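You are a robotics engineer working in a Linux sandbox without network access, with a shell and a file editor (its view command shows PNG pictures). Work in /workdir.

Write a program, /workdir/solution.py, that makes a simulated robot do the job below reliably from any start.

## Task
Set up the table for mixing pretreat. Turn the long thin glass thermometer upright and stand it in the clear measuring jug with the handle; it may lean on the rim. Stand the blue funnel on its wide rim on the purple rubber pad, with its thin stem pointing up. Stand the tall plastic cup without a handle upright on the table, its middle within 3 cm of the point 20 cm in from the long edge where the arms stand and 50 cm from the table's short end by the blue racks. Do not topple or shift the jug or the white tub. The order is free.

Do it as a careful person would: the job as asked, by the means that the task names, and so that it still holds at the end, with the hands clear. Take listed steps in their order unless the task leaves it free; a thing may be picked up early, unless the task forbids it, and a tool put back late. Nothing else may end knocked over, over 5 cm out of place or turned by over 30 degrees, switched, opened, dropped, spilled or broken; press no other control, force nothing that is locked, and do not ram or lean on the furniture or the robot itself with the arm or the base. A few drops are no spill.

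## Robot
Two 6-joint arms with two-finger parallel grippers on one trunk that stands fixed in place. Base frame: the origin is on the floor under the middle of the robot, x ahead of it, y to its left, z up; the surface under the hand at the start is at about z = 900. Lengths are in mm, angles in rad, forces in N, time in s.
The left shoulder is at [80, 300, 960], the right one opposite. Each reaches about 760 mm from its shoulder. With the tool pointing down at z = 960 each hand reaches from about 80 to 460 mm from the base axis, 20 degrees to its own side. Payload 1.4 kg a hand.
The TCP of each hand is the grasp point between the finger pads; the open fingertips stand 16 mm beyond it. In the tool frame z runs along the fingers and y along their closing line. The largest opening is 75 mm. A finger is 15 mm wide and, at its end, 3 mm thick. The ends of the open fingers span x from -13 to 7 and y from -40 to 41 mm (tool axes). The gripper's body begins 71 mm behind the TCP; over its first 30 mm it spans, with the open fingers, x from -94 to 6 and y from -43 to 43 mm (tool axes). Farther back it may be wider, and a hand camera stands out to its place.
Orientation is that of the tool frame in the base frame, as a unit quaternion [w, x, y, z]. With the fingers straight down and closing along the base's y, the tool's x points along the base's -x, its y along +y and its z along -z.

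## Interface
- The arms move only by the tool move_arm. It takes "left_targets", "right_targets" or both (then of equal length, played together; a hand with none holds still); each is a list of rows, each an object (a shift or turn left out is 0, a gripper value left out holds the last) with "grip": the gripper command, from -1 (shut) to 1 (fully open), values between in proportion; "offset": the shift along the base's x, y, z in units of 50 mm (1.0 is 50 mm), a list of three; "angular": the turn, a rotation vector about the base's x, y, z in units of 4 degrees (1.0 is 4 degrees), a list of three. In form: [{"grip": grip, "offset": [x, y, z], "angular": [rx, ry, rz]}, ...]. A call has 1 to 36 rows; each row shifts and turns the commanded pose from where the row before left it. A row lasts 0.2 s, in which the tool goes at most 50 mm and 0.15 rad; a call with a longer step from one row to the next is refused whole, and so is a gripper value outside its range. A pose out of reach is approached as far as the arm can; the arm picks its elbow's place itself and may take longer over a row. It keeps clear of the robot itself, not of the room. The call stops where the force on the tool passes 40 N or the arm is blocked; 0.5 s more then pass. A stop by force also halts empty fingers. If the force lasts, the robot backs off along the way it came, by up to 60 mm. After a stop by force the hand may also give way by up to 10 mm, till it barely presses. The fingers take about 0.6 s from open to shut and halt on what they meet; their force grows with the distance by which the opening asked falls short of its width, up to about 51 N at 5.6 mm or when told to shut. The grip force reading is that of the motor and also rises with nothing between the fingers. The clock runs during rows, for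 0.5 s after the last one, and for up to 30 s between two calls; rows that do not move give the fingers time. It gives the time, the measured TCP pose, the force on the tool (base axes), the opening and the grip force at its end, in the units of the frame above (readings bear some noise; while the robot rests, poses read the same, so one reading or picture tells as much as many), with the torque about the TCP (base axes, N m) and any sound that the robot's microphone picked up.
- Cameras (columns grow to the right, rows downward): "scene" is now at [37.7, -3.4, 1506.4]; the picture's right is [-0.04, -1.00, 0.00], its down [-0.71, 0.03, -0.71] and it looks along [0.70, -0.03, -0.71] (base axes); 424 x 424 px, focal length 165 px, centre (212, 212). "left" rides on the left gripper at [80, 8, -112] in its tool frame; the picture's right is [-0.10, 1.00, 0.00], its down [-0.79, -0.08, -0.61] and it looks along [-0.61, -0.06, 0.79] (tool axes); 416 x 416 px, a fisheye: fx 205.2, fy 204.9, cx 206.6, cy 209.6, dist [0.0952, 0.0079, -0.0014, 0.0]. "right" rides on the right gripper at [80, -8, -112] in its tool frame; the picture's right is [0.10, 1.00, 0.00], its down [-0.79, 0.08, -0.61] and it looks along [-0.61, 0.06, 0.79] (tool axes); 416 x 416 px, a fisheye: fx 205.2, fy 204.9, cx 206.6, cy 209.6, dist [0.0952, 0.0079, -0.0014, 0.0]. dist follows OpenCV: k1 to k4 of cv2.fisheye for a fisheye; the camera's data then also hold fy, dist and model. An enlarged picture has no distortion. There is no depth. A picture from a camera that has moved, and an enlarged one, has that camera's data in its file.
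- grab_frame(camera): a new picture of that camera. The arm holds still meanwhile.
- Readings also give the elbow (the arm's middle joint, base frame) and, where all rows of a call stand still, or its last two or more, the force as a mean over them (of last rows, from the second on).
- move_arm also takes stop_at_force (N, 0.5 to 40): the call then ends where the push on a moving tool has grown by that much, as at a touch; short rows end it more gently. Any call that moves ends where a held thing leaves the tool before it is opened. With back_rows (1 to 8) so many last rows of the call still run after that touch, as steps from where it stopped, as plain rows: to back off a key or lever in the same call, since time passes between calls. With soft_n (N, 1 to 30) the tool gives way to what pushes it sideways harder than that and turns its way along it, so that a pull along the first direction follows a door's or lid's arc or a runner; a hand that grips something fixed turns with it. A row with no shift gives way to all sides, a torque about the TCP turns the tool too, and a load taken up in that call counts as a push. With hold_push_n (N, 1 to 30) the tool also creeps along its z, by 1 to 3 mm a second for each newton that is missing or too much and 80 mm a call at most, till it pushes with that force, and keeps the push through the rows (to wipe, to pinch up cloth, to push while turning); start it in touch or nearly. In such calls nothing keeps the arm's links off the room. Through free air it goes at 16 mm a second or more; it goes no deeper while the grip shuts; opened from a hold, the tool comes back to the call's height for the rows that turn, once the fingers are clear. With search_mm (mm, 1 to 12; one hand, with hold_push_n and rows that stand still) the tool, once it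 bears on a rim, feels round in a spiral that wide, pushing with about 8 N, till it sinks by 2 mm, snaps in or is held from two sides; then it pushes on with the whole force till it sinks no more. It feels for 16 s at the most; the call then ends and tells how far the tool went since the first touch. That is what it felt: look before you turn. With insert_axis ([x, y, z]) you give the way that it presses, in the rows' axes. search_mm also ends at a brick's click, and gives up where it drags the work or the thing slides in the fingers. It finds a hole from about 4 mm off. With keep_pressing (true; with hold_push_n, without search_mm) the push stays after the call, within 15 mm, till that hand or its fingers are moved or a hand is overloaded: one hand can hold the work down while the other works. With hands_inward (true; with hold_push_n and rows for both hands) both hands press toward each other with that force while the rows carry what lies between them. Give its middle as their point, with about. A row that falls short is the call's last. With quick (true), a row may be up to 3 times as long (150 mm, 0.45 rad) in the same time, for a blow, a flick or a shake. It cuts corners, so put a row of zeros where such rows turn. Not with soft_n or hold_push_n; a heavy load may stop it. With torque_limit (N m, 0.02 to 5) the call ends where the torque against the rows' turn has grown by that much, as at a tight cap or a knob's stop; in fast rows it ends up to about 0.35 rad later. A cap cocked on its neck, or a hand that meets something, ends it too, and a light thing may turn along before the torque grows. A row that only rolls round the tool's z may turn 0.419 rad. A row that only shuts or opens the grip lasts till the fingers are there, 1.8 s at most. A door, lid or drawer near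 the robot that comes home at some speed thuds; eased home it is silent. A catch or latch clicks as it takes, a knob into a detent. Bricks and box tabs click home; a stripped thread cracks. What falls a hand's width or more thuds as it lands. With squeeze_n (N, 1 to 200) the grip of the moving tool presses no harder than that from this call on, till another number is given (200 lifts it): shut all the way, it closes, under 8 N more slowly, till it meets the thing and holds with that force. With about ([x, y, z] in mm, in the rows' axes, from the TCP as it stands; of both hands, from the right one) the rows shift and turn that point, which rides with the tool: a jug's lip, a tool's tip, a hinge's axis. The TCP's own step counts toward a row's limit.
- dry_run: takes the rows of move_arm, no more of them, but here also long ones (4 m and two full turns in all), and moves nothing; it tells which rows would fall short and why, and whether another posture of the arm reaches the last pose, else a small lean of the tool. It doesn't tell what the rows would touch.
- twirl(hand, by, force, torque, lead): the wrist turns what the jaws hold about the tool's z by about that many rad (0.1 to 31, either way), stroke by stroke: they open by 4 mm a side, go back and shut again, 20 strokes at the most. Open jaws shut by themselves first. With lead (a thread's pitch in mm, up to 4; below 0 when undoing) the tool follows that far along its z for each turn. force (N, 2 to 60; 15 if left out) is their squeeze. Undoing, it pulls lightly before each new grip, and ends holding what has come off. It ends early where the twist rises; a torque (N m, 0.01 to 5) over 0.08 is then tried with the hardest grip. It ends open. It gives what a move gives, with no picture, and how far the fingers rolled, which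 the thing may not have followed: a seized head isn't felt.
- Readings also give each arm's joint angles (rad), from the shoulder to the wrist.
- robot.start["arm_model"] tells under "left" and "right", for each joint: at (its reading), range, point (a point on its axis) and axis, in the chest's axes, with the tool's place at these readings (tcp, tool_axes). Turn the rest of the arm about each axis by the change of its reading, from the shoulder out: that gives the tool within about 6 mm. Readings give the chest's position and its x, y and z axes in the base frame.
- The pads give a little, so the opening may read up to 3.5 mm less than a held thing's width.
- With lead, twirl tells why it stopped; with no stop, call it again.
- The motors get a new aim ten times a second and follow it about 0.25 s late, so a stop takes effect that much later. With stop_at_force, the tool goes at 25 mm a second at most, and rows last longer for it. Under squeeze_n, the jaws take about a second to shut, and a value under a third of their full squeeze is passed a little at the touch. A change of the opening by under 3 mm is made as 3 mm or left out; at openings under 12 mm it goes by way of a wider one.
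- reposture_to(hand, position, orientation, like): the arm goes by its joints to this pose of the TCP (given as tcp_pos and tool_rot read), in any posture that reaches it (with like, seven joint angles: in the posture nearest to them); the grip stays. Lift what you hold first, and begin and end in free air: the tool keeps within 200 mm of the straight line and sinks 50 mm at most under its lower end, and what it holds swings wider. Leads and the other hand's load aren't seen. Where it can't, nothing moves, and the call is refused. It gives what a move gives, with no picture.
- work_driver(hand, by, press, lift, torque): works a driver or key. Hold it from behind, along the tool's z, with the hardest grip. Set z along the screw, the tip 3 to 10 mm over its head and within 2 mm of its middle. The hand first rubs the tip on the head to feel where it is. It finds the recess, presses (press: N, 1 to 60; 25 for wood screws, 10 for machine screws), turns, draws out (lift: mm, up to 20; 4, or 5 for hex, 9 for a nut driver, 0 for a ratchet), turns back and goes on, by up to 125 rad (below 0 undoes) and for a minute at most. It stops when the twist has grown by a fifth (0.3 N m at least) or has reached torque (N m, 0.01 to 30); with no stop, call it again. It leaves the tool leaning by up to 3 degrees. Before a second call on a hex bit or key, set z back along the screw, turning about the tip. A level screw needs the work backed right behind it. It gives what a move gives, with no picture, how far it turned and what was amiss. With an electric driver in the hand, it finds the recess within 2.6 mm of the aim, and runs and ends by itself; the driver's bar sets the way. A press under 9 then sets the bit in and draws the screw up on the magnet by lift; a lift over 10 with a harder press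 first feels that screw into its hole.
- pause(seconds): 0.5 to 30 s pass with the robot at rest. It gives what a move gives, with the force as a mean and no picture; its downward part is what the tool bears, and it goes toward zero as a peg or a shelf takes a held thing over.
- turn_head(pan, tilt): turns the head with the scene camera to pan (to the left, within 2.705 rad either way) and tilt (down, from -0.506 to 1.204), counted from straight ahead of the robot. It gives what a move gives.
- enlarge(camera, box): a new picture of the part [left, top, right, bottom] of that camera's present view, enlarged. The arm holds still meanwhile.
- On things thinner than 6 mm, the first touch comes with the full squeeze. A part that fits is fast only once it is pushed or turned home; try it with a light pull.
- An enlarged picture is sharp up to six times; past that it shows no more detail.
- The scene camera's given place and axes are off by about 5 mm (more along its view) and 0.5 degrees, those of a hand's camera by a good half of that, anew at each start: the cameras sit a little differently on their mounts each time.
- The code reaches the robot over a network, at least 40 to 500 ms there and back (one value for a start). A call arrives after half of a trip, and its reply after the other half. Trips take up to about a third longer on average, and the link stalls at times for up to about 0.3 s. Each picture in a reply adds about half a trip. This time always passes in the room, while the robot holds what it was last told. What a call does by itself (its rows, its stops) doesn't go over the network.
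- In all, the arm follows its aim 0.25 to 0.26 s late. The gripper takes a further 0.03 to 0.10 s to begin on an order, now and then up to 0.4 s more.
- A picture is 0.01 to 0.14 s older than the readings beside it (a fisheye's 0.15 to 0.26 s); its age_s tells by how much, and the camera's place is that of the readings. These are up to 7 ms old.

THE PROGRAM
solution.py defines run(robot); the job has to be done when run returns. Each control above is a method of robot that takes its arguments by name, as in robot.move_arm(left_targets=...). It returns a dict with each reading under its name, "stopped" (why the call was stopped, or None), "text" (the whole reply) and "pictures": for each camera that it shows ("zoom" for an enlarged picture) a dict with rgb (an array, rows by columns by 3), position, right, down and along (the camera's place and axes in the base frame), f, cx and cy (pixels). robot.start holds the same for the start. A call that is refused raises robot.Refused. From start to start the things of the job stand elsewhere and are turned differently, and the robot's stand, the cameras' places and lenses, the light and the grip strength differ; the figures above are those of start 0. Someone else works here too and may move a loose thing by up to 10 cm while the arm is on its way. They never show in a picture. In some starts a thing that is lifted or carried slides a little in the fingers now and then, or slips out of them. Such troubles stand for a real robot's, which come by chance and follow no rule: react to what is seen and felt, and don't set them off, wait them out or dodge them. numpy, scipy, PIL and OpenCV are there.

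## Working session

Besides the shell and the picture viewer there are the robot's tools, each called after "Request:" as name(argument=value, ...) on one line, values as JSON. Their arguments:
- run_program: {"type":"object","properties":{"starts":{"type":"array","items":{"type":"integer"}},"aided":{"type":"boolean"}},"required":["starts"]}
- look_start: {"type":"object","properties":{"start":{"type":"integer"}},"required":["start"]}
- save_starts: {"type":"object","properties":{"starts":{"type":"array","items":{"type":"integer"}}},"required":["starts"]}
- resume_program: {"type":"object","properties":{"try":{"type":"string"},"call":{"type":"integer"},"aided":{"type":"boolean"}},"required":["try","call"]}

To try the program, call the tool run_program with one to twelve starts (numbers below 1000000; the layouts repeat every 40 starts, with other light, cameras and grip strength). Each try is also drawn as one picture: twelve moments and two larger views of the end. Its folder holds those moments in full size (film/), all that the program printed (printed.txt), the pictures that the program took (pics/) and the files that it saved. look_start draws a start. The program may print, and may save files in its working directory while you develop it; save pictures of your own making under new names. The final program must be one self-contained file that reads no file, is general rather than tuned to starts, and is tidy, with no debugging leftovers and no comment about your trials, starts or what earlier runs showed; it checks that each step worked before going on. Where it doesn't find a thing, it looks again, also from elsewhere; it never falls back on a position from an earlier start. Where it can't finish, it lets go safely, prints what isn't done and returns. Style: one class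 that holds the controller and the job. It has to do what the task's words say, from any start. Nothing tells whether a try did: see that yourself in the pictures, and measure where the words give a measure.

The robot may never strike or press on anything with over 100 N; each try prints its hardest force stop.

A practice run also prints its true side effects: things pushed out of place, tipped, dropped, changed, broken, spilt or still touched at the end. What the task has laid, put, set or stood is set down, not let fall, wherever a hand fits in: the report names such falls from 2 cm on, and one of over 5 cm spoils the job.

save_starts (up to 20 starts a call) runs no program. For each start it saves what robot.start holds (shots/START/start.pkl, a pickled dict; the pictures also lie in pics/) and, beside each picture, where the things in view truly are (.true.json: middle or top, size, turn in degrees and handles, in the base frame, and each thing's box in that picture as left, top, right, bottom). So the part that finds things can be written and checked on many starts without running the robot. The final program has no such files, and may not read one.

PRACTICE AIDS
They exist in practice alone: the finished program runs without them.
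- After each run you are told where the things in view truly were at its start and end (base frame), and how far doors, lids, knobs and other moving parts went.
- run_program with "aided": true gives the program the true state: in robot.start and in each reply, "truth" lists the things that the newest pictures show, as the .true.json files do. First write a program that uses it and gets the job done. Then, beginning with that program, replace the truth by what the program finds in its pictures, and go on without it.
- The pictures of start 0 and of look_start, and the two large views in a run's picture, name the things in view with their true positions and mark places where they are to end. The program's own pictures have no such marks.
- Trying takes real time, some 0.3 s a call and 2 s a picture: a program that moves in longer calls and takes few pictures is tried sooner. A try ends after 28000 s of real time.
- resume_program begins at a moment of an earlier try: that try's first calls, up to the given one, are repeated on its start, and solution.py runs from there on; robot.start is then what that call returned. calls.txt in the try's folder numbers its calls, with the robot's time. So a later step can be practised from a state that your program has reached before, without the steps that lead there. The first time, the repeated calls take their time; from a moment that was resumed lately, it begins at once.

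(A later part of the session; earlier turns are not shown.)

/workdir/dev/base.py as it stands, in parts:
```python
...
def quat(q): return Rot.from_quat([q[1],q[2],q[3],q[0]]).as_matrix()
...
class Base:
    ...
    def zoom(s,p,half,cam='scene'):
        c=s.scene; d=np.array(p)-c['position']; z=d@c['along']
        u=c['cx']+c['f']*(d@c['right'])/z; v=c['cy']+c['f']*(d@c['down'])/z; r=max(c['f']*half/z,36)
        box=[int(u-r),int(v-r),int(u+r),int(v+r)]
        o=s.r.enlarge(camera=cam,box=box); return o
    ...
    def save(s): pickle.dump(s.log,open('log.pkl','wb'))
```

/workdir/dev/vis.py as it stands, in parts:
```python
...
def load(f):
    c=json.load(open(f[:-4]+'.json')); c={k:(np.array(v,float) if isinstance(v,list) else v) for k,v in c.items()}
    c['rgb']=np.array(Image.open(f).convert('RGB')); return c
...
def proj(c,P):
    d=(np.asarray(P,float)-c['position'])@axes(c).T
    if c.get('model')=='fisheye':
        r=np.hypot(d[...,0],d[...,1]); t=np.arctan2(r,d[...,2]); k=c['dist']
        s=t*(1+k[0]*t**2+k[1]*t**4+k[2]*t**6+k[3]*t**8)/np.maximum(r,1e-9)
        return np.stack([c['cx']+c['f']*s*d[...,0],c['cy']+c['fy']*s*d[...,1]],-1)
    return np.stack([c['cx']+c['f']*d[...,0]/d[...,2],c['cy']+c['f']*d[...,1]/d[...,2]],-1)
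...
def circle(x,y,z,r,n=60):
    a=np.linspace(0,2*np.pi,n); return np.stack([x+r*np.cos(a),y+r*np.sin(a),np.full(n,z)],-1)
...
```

View /workdir/m.png

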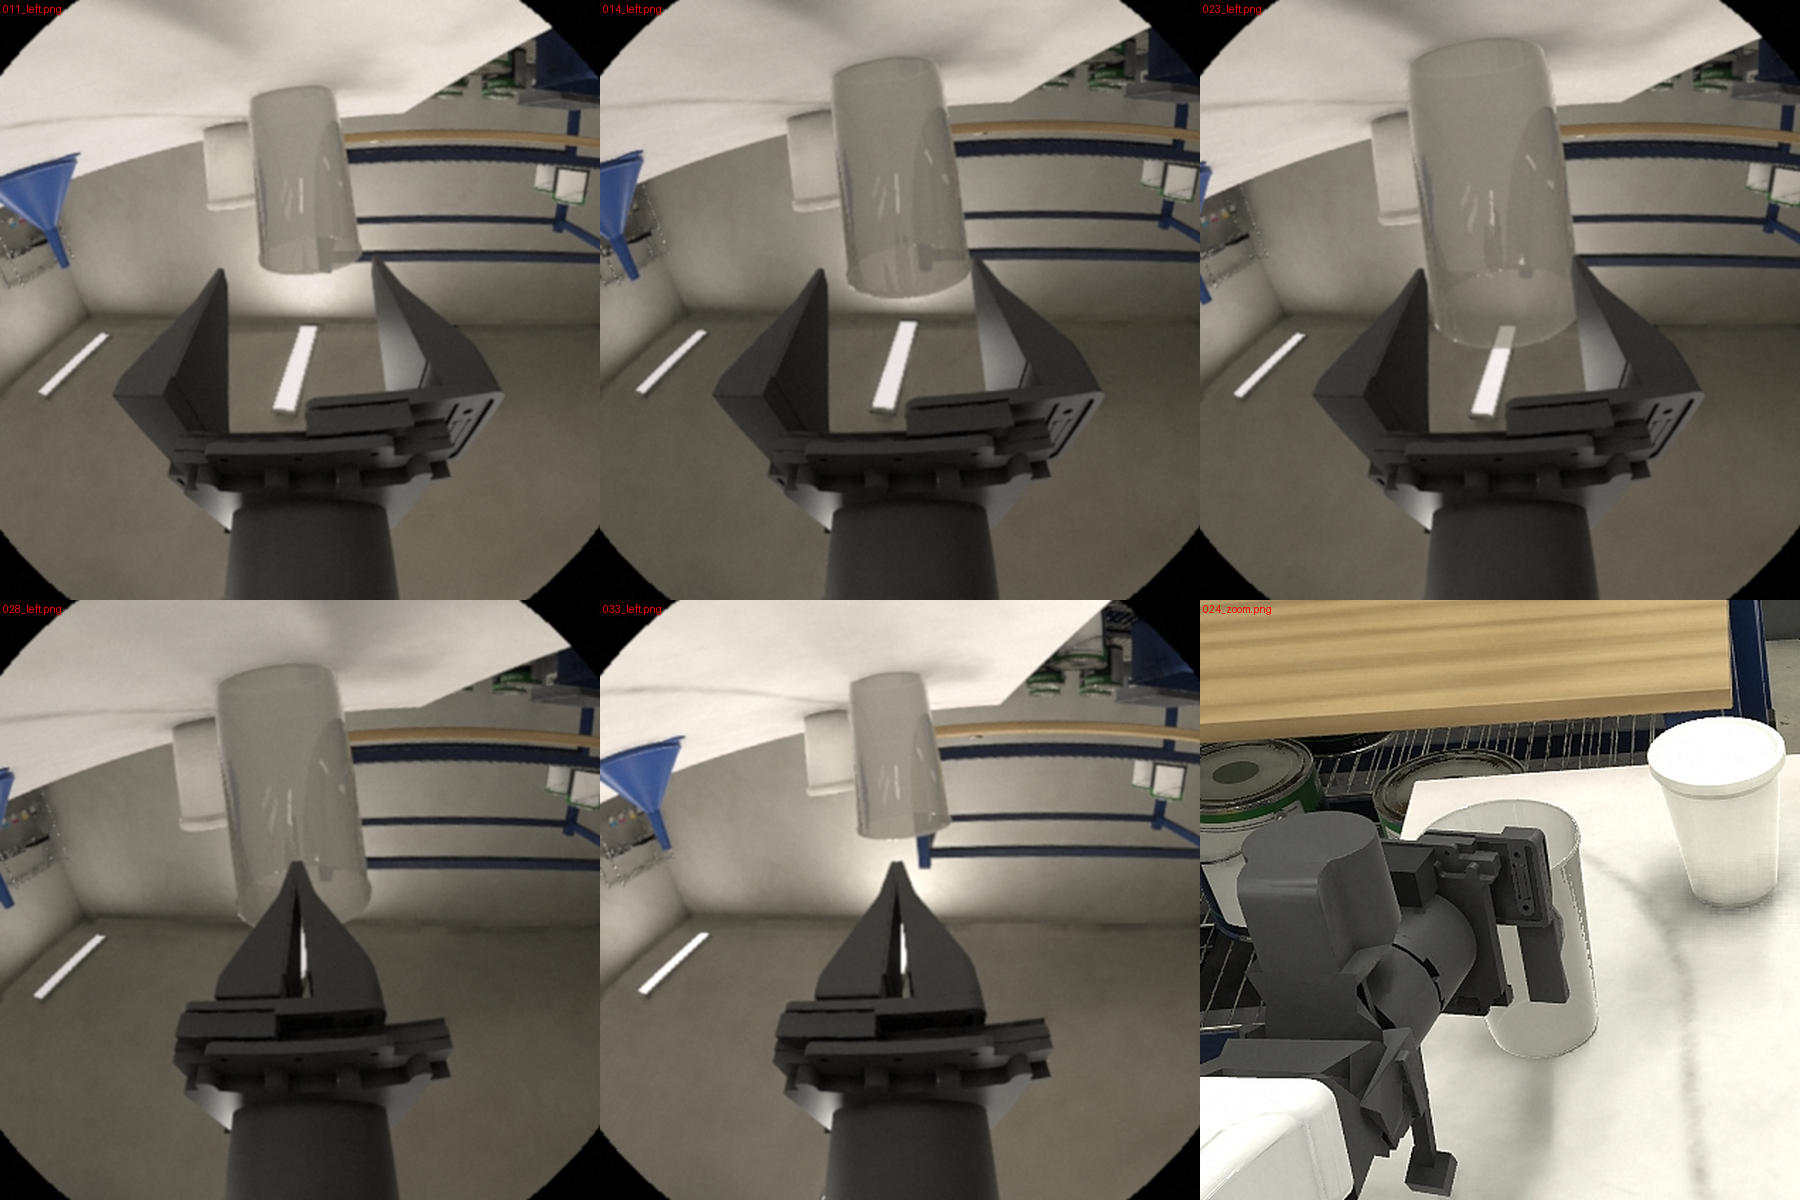

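```bash
cd /workdir; cat > dev/t4.py <<'E'
from vis import *
c=load('/workdir/runs/004_start0/pics/007_zoom.png')
a=cv2.resize(c['rgb'][80:310,90:320],None,fx=4,fy=4,interpolation=cv2.INTER_CUBIC)
c=load('/workdir/runs/004_start0/pics/029_zoom.png')
b=cv2.resize(c['rgb'][130:360,70:300],None,fx=4,fy=4,interpolation=cv2.INTER_CUBIC)
Image.fromarray(np.hstack([a,b])).save('/workdir/m.png')
E
cd dev; python3 t4.py
```

```text
(no output)
```

View /workdir/m.png

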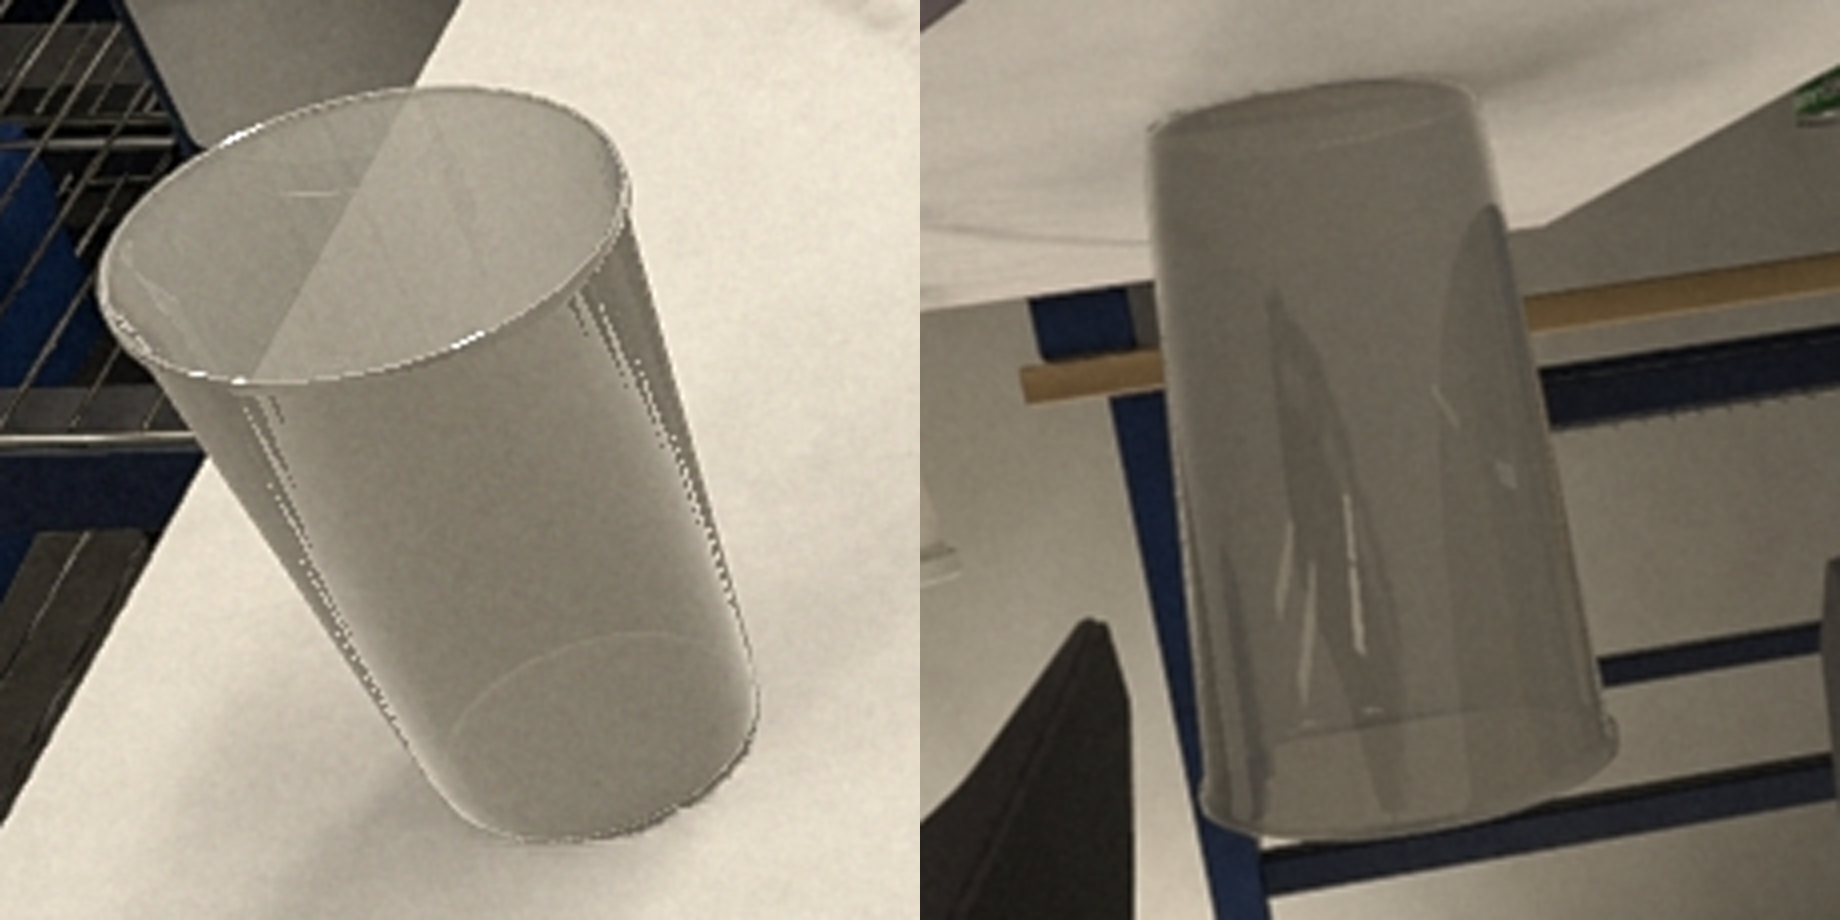

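```bash
cd /workdir; cat > dev/fit.py <<'E'
from vis import *
from scipy.spatial.transform import Rotation as Rot
from scipy.ndimage import map_coordinates
np.set_printoptions(precision=2,suppress=True,linewidth=200)
def outline(profile,eye,step=5.0,rims=()):
    "points, tangents of a turned body (axis z) seen from eye (body frame)"
    prof=np.array(profile,float); rho=np.hypot(eye[0],eye[1]); a0=np.arctan2(eye[1],eye[0]); P=[];T=[];K=[]
    full=np.vstack([[0,prof[0,1]],prof,[0,prof[-1,1]]]); d=np.diff(full,axis=0)
    for k,(r,z) in enumerate(prof):
        a=np.linspace(0,2*np.pi,max(8,int(2*np.pi*r/step)),endpoint=False)
        f=[d[j,1]*(rho*np.cos(a-a0)-r)-d[j,0]*(eye[2]-z)>0 for j in (k,k+1)]
        convex=d[k,0]*d[k+1,1]-d[k,1]*d[k+1,0]>0
        m=(f[0]!=f[1])&convex
        if k in rims: m[:]=True
        s=np.where(f[1]&~f[0],1,-1)[m]; a=a[m]
        P.append(np.c_[r*np.cos(a),r*np.sin(a),np.full(len(a),z)]); T.append(np.c_[-np.sin(a),np.cos(a),0*a]*s[:,None]); K.append(np.where(f[0]!=f[1],1,0)[m])
    for (r,z),(dr,dz) in zip(prof[:-1],d[1:-1]):
        if abs(dz)<1e-6: continue
        c=(r+dr/dz*(eye[2]-z))/rho; n=int(np.hypot(dr,dz)/step)
        if abs(c)>=1 or n==0: continue
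        t=(np.arange(n)+.5)/n
        for s in (1,-1):
            a=a0+s*np.arccos(c); e=np.array([np.cos(a),np.sin(a),0])
            P.append(np.outer(r+dr*t,e)+np.outer(z+dz*t,[0,0,1])); T.append(np.tile(s*(e*dr+[0,0,dz])/np.hypot(dr,dz),(n,1))); K.append(np.ones(n))
    return np.vstack(P),np.vstack(T),np.concatenate(K)
def moved(c,x,pivot=None):
    R=Rot.from_rotvec(np.radians(x[3:6])).as_matrix(); o=dict(c); pv=c['position'] if pivot is None else pivot
    o['position']=pv+R@(c['position']-pv)+x[:3]
    for k in ('right','down','along'): o[k]=R@c[k]
    return o
def prep(c,s=0.9):
    g=np.log(c['rgb'].astype(np.float32)+12); c['L']=cv2.GaussianBlur(g,(0,0),s); return c
def edges(c,uv,n,W):
    t=np.arange(-W-1,W+1.01,0.5); tang=np.c_[-n[:,1],n[:,0]]
    acc=0
    for k in (-1.2,0,1.2):
        p=(uv+k*tang)[:,None]+t[None,:,None]*n[:,None]-0.5
        acc=acc+cv2.remap(c['L'],p[...,0].astype(np.float32),p[...,1].astype(np.float32),cv2.INTER_LINEAR,borderMode=cv2.BORDER_REPLICATE)/3
    g=acc[:,3:-1]-acc[:,1:-3]
    return t[2:-2],np.sqrt((g**2).mean(-1))
def fit(model,x,prior,widths=(12,8,6,4,3,2,2,1.5,1.5),x0=None,noise=0.012):
    "model(x,freeze)->list of (cam,P,T)"
    x=np.array(x,float); x0=x.copy() if x0 is None else x0; prior=np.array(prior,float)
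    for W in widths:
        parts=model(x,x); A=[];b=[];w=[]; Ns=[]
        for c,P,T in parts:
            uv=proj(c,P); t=proj(c,P+0.1*T)-uv; t/=np.linalg.norm(t,axis=1,keepdims=True)+1e-12; n=np.c_[-t[:,1],t[:,0]]; Ns.append((uv,n))
            s,g=edges(c,uv,n,int(np.ceil(2*W)))
            pk=np.zeros_like(g,bool); pk[:,1:-1]=(g[:,1:-1]>=g[:,:-2])&(g[:,1:-1]>g[:,2:])
            q=pk*(g**2/(g**2+(3*noise)**2))*np.exp(-0.5*(s/W)**2); j=np.clip(q.argmax(1),1,len(s)-2); i=np.arange(len(j))
            den=g[i,j-1]-2*g[i,j]+g[i,j+1]; off=s[j]+0.25*np.clip((g[i,j-1]-g[i,j+1])/np.minimum(den,-1e-9),-2,2)
            H,Wd=c['rgb'].shape[:2]; ok=(uv[:,0]>3)&(uv[:,0]<Wd-3)&(uv[:,1]>3)&(uv[:,1]<H-3)
            if 'mask' in c: ok&=~c['mask'][np.clip(uv[:,1].astype(int),0,H-1),np.clip(uv[:,0].astype(int),0,Wd-1)]
            b.append(off); w.append(q[i,j]*ok)
        J=[]
        for k in range(len(x)):
            y=x.copy(); y[k]+=0.02
            J.append(np.concatenate([((proj(c,P)-uv)*n).sum(1)/0.02 for (c,P,T),(uv,n) in zip(model(y,x),Ns)]))
        J=np.array(J).T; b=np.concatenate(b); w=np.concatenate(w); dx=np.zeros(len(x))
        for _ in range(3):
            ww=w/(1+((b-J@dx)/(0.7*W))**2)/(0.5*W+0.5)**2/2
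            Hs=J.T@(J*ww[:,None])+np.diag(prior**-2); dx=np.linalg.solve(Hs,J.T@(ww*b)+(x0-x)/prior**2)
        x+=dx
    return x,w.mean(),np.sqrt(np.diag(np.linalg.inv(Hs)))
def dots(c,parts,k=2,im=None,col=(255,0,0)):
    if im is None: im=cv2.resize(c['rgb'],None,fx=k,fy=k,interpolation=cv2.INTER_CUBIC)
    for cc,P,T in parts:
        for u in proj(cc,P):
            if np.isfinite(u).all() and abs(u).max()<2000: cv2.circle(im,tuple(np.round((u*k-0.5)*16).astype(int).tolist()),16,col,-1,cv2.LINE_AA,4)
    return im
def seg(a,b,step=15):
    a=np.array(a,float);b=np.array(b,float); n=int(np.linalg.norm(b-a)/step)+1; t=(np.arange(n)+.5)/n
    return a+np.outer(t,b-a),np.tile((b-a)/np.linalg.norm(b-a),(n,1))
E
cat > dev/t5.py <<'E'
from fit import *
from base import rz
d='/workdir/runs/004_start0/pics/'
C=[prep(load(d+f'{k:03d}_zoom.png')) for k in (7,8,9,10,11,12,13)]
def rev(c,pf,p,pfr,eye,rims=()):
    # topology frozen from pfr
    P,T,K=outline(pfr,eye-p,4,rims); pfr=np.array(pfr,float); pf=np.array(pf,float)
    r=np.hypot(P[:,0],P[:,1]); dr=np.interp(P[:,2],pfr[:,1],pf[:,0]-pfr[:,0]); dz=np.interp(P[:,2],pfr[:,1],pf[:,1]-pfr[:,1])
    P=P*np.c_[1+dr/r,1+dr/r,np.ones(len(r))]; P[:,2]+=dz
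    return c,P+p,T
fx,fy=686-10*np.cos(np.radians(-116)),-15-10*np.sin(np.radians(-116))
def shapes(x):
    return ([(x[6],1),(x[7],136),(x[8],138.5)],[(57.5,0),(57.5,x[9]),(x[10],x[11]),(x[12],125)],[(x[13],1),(x[14],145)],[(x[17],0),(x[18],97),(44,97.1),(44,107)])
def model(x,f):
    cs=[moved(c,x) for c in C]; eye=moved(C[0],f)['position']; S=shapes(x); F=shapes(f)
    o=[rev(cs[0],S[0],np.array([677,376,900.]),F[0],eye,(2,)),rev(cs[1],S[1],np.array([fx,fy,900.]),F[1],eye),rev(cs[2],S[2],np.array([606,-335,900.]),F[2],eye),rev(cs[4],S[3],np.array([963,170,900.]),F[3],eye)]
    o[2]=(o[2][0],o[2][1]+[x[15],x[16],0],o[2][2])
    for a,b in (([300,480,900],[300,-400,900]),([300,500,900],[1060,500,900]),([x[19],500,900],[x[19],-500,900])):
        P,T=seg([f[19] if v==x[19] else v for v in a],[f[19] if v==x[19] else v for v in b])
        if a[0]==x[19]: P[:,0]=x[19]
        o.append((cs[6],P,T))
    return o
x=np.array([0,0,0,0,0.5,0,33.5,47,48,6,8,75,5.5,50,58,0,0,35,42,1060.])
x,w,sd=fit(model,x,[5]*3+[.6]*3+[3]*9+[5,5,3,3,20],widths=(8,6,4,3,2,2,1.5,1.5,1.5,1,1)); print(x,w,sd,sep='\n')
o=model(x,x)
ims=[dots(o[k][0],[o[k]]) for k in range(4)]
Image.fromarray(np.vstack([np.hstack(ims[:2]),np.hstack(ims[2:])])).save('/workdir/m.png')
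E
cd dev; python3 t5.py
```

```text
[   2.75   -1.16    2.88   -0.1     0.85    0.05   35.23   47.05   48.85    3.01    7.84   69.76    5.7    50.35   59.79   -0.74    0.72   32.04   43.81 1058.9 ]
0.6878467629995559
[0.67 1.2  1.01 0.07 0.07 0.05 0.3  0.32 0.2  0.71 0.54 1.06 0.56 0.34 0.23 0.86 0.59 0.52 0.57 1.56]
```

View /workdir/m.png

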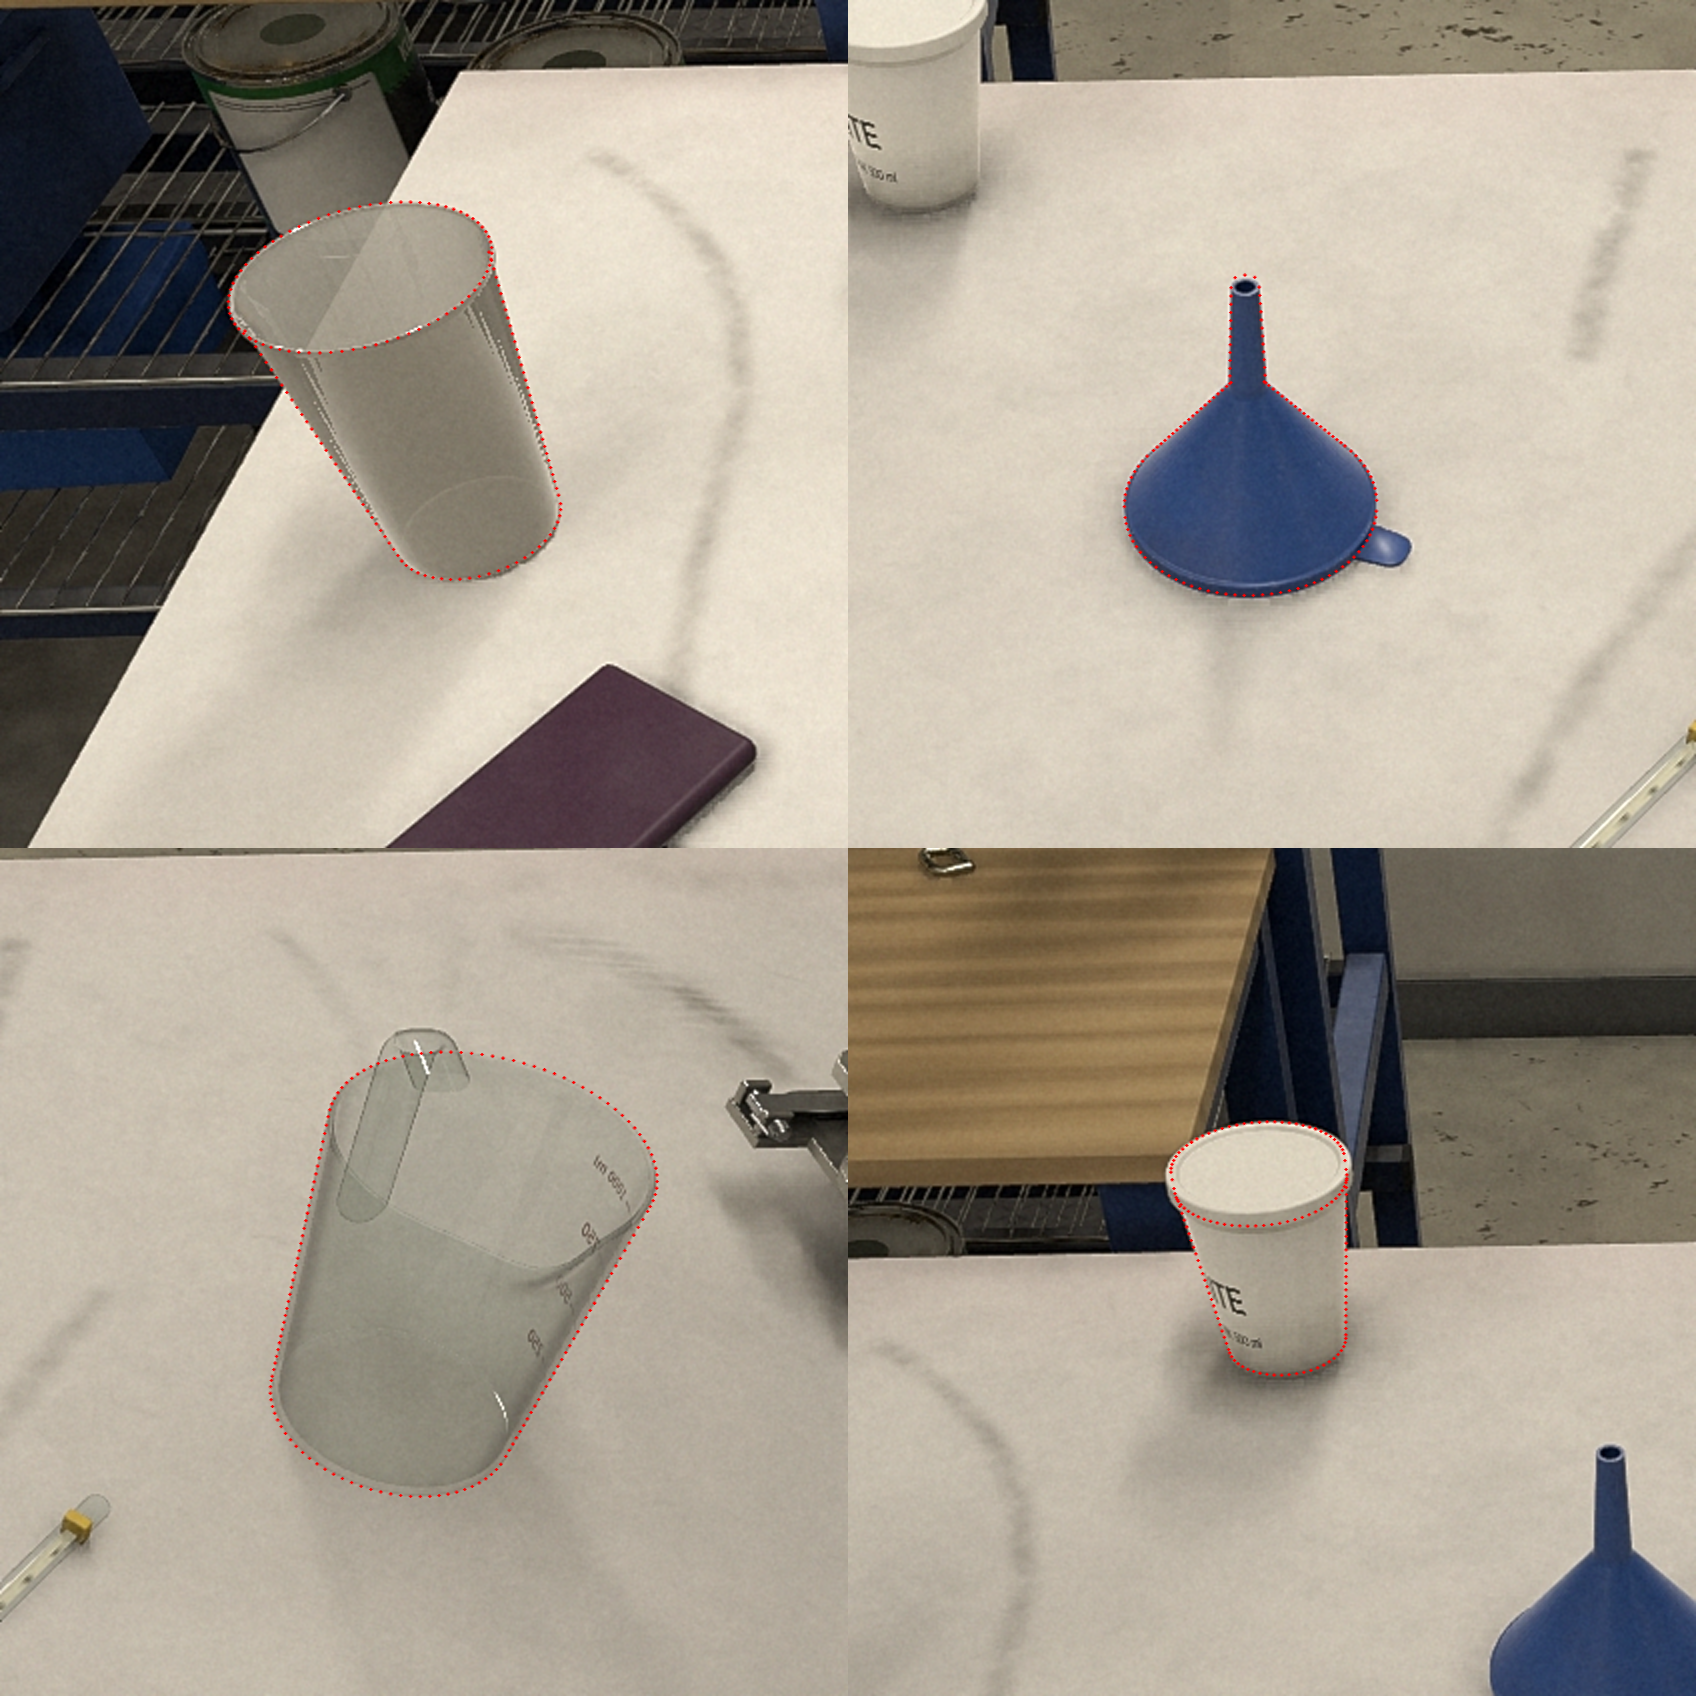

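```bash
cd /workdir; cat > dev/t6.py <<'E'
from fit import *
from base import quat
import pickle,sys
L=pickle.load(open(sys.argv[1]+'/log.pkl','rb')); corner=np.array([float(sys.argv[2]),float(sys.argv[3]),900])
CUP=[(35,0.5),(47,136),(48.7,138.5)]; FUN=[(57.5,0),(57.5,4),(8,70),(5.6,124)]
ims=[]
for h,r,c,T in L:
    if h=='z': continue
    T={t['name']:t for t in T}; prep(c,0.7); p=np.array(r[h+'_tcp_pos']); R=quat(r[h+'_tool_rot'])
    c['mask']=cv2.dilate((c['rgb'].max(2)<62).astype(np.uint8),np.ones((5,5)))>0
    def model(x,f):
        cc=moved(c,x,p); eye=moved(c,f,p)['position']; o=[]
        q=np.array(T['plastic cup']['centre'])-[0,0,70]; P,Tn,K=outline(CUP,eye-q,3,(2,)); o.append((cc,P+q,Tn))
        if 'funnel' in T:
            t=T['funnel']; a=np.radians(t['yaw']); q=np.array(t['centre'])-[10*np.cos(a),10*np.sin(a),62]; P,Tn,K=outline(FUN,eye-q,8); o.append((cc,P+q,Tn))
        o.append((cc,*seg(corner+[760,0,0],corner+[760,-700,0],20))); o.append((cc,*seg(corner+[760,0,0],corner+[400,0,0],20)))
        return o
    x,w,sd=fit(model,np.zeros(6),[6]*3+[3]*3,widths=(16,12,8,6,4,3,2,2,1.5,1.5,1))
    Rt=Rot.from_rotvec(np.radians(x[3:])).as_matrix()@R
    print(p,x,round(w,2),sd,'cup axis in tool',(np.append(T['plastic cup']['centre'][:2],p[2])-p-x[:3])@Rt)
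    tips=proj(c,p+np.array([[0,s*(r[h+'_width']/2+1.5),16] for s in (1,-1)])@R.T)
    im=dots(c,model(x,x),k=1.45)
    for u in tips: cv2.circle(im,(int(u[0]*1.45),int(u[1]*1.45)),2,(0,255,0),-1)
    ims.append(im)
while len(ims)%3: ims.append(ims[0]*0)
Image.fromarray(np.vstack([np.hstack(ims[k:k+3]) for k in range(0,len(ims),3)])).save('/workdir/m.png')
E
cd dev; python3 t6.py ../runs/007_start22 400 300
```

```text
[696.2 190.  990.5] [13.48 -0.5  -9.16 -2.68 -2.67 -3.  ] 0.24 [1.4  0.74 0.81 0.14 0.22 0.33] cup axis in tool [-25.21   6.53 116.4 ]
[746.8 182.3 996.3] [-7.14  2.37  5.1  -0.39 -2.8  -2.07] 0.31 [0.87 0.38 0.72 0.16 0.27 0.21] cup axis in tool [-5.25  3.28 88.49]
[796.2 174.  998.5] [-6.21  3.03 -2.64 -1.8  -1.28 -1.74] 0.17 [0.86 0.34 0.67 0.15 0.22 0.33] cup axis in tool [-7.62 -0.65 37.19]
[795.5 174.2 990.7] [-3.8   0.27 -9.96 -1.57 -2.41 -1.08] 0.17 [1.5  0.61 0.69 0.19 0.22 0.48] cup axis in tool [-16.86  -1.18  54.8 ]
[ 681.1  194.7 1011.1] [ 0.3   4.69 -4.   -1.82 -1.95 -3.04] 0.28 [1.9  0.8  1.18 0.18 0.25 0.34] cup axis in tool [-29.23   0.77 167.06]
```

View /workdir/m.png

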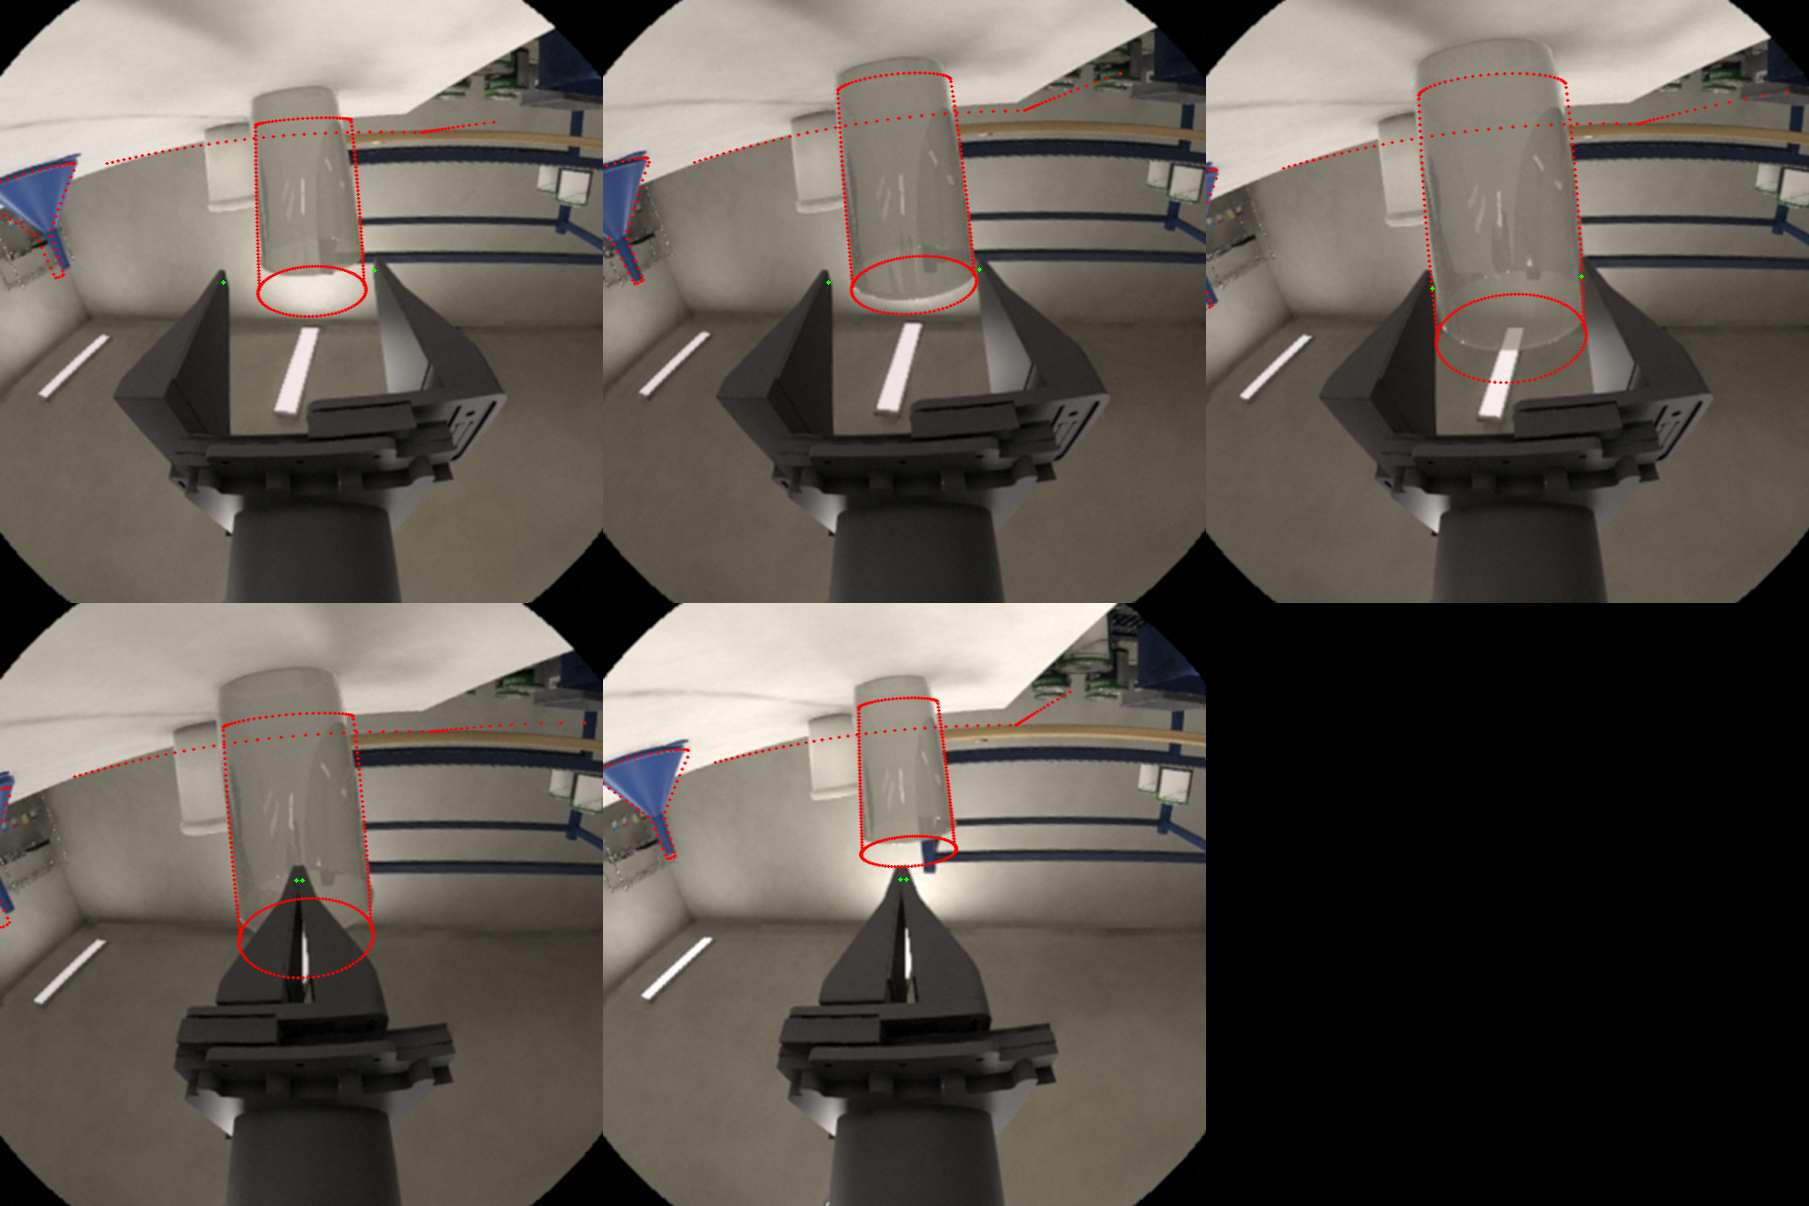

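```bash
cd /workdir/dev; python3 - <<'E'
s=open('t6.py').read()
s=s.replace("    x,w,sd=fit(model,np.zeros(6),[6]*3+[3]*3,widths=(16,12,8,6,4,3,2,2,1.5,1.5,1))",
"""    x,w,sd=max((fit(model,np.r_[0,0,0,R@[0,a,0]],[6]*3+[4]*3,x0=np.zeros(6),widths=(12,8,6,4,3,2,2,1.5,1.5,1)) for a in (-9,-6,-3,0,3,6)),key=lambda t:t[1])""")
open('t6.py','w').write(s)
E
python3 t6.py ../runs/007_start22 400 300
```

```text
[696.2 190.  990.5] [-9.9   1.11 14.56  1.14 -3.09 -1.5 ] 0.57 [0.73 0.53 0.45 0.1  0.14 0.19] cup axis in tool [ -5.17   6.08 142.8 ]
[746.8 182.3 996.3] [-11.11  -1.51  14.3    1.13  -2.79   0.64] 0.46 [0.5  0.46 0.37 0.12 0.16 0.25] cup axis in tool [ 3.17  3.12 92.95]
[796.2 174.  998.5] [-14.26   1.58  12.01   1.13  -2.87  -0.51] 0.38 [0.35 0.38 0.3  0.12 0.14 0.4 ] cup axis in tool [ 6.76  1.06 46.59]
[795.5 174.2 990.7] [-14.08   3.07  12.64   1.17  -2.94  -1.45] 0.4 [0.65 0.32 0.37 0.1  0.14 0.23] cup axis in tool [ 4.22 -1.84 68.14]
[ 681.1  194.7 1011.1] [-9.58  1.49 14.06  1.07 -3.01 -1.59] 0.55 [0.93 0.72 0.56 0.1  0.15 0.21] cup axis in tool [-11.1    1.04 178.8 ]
```

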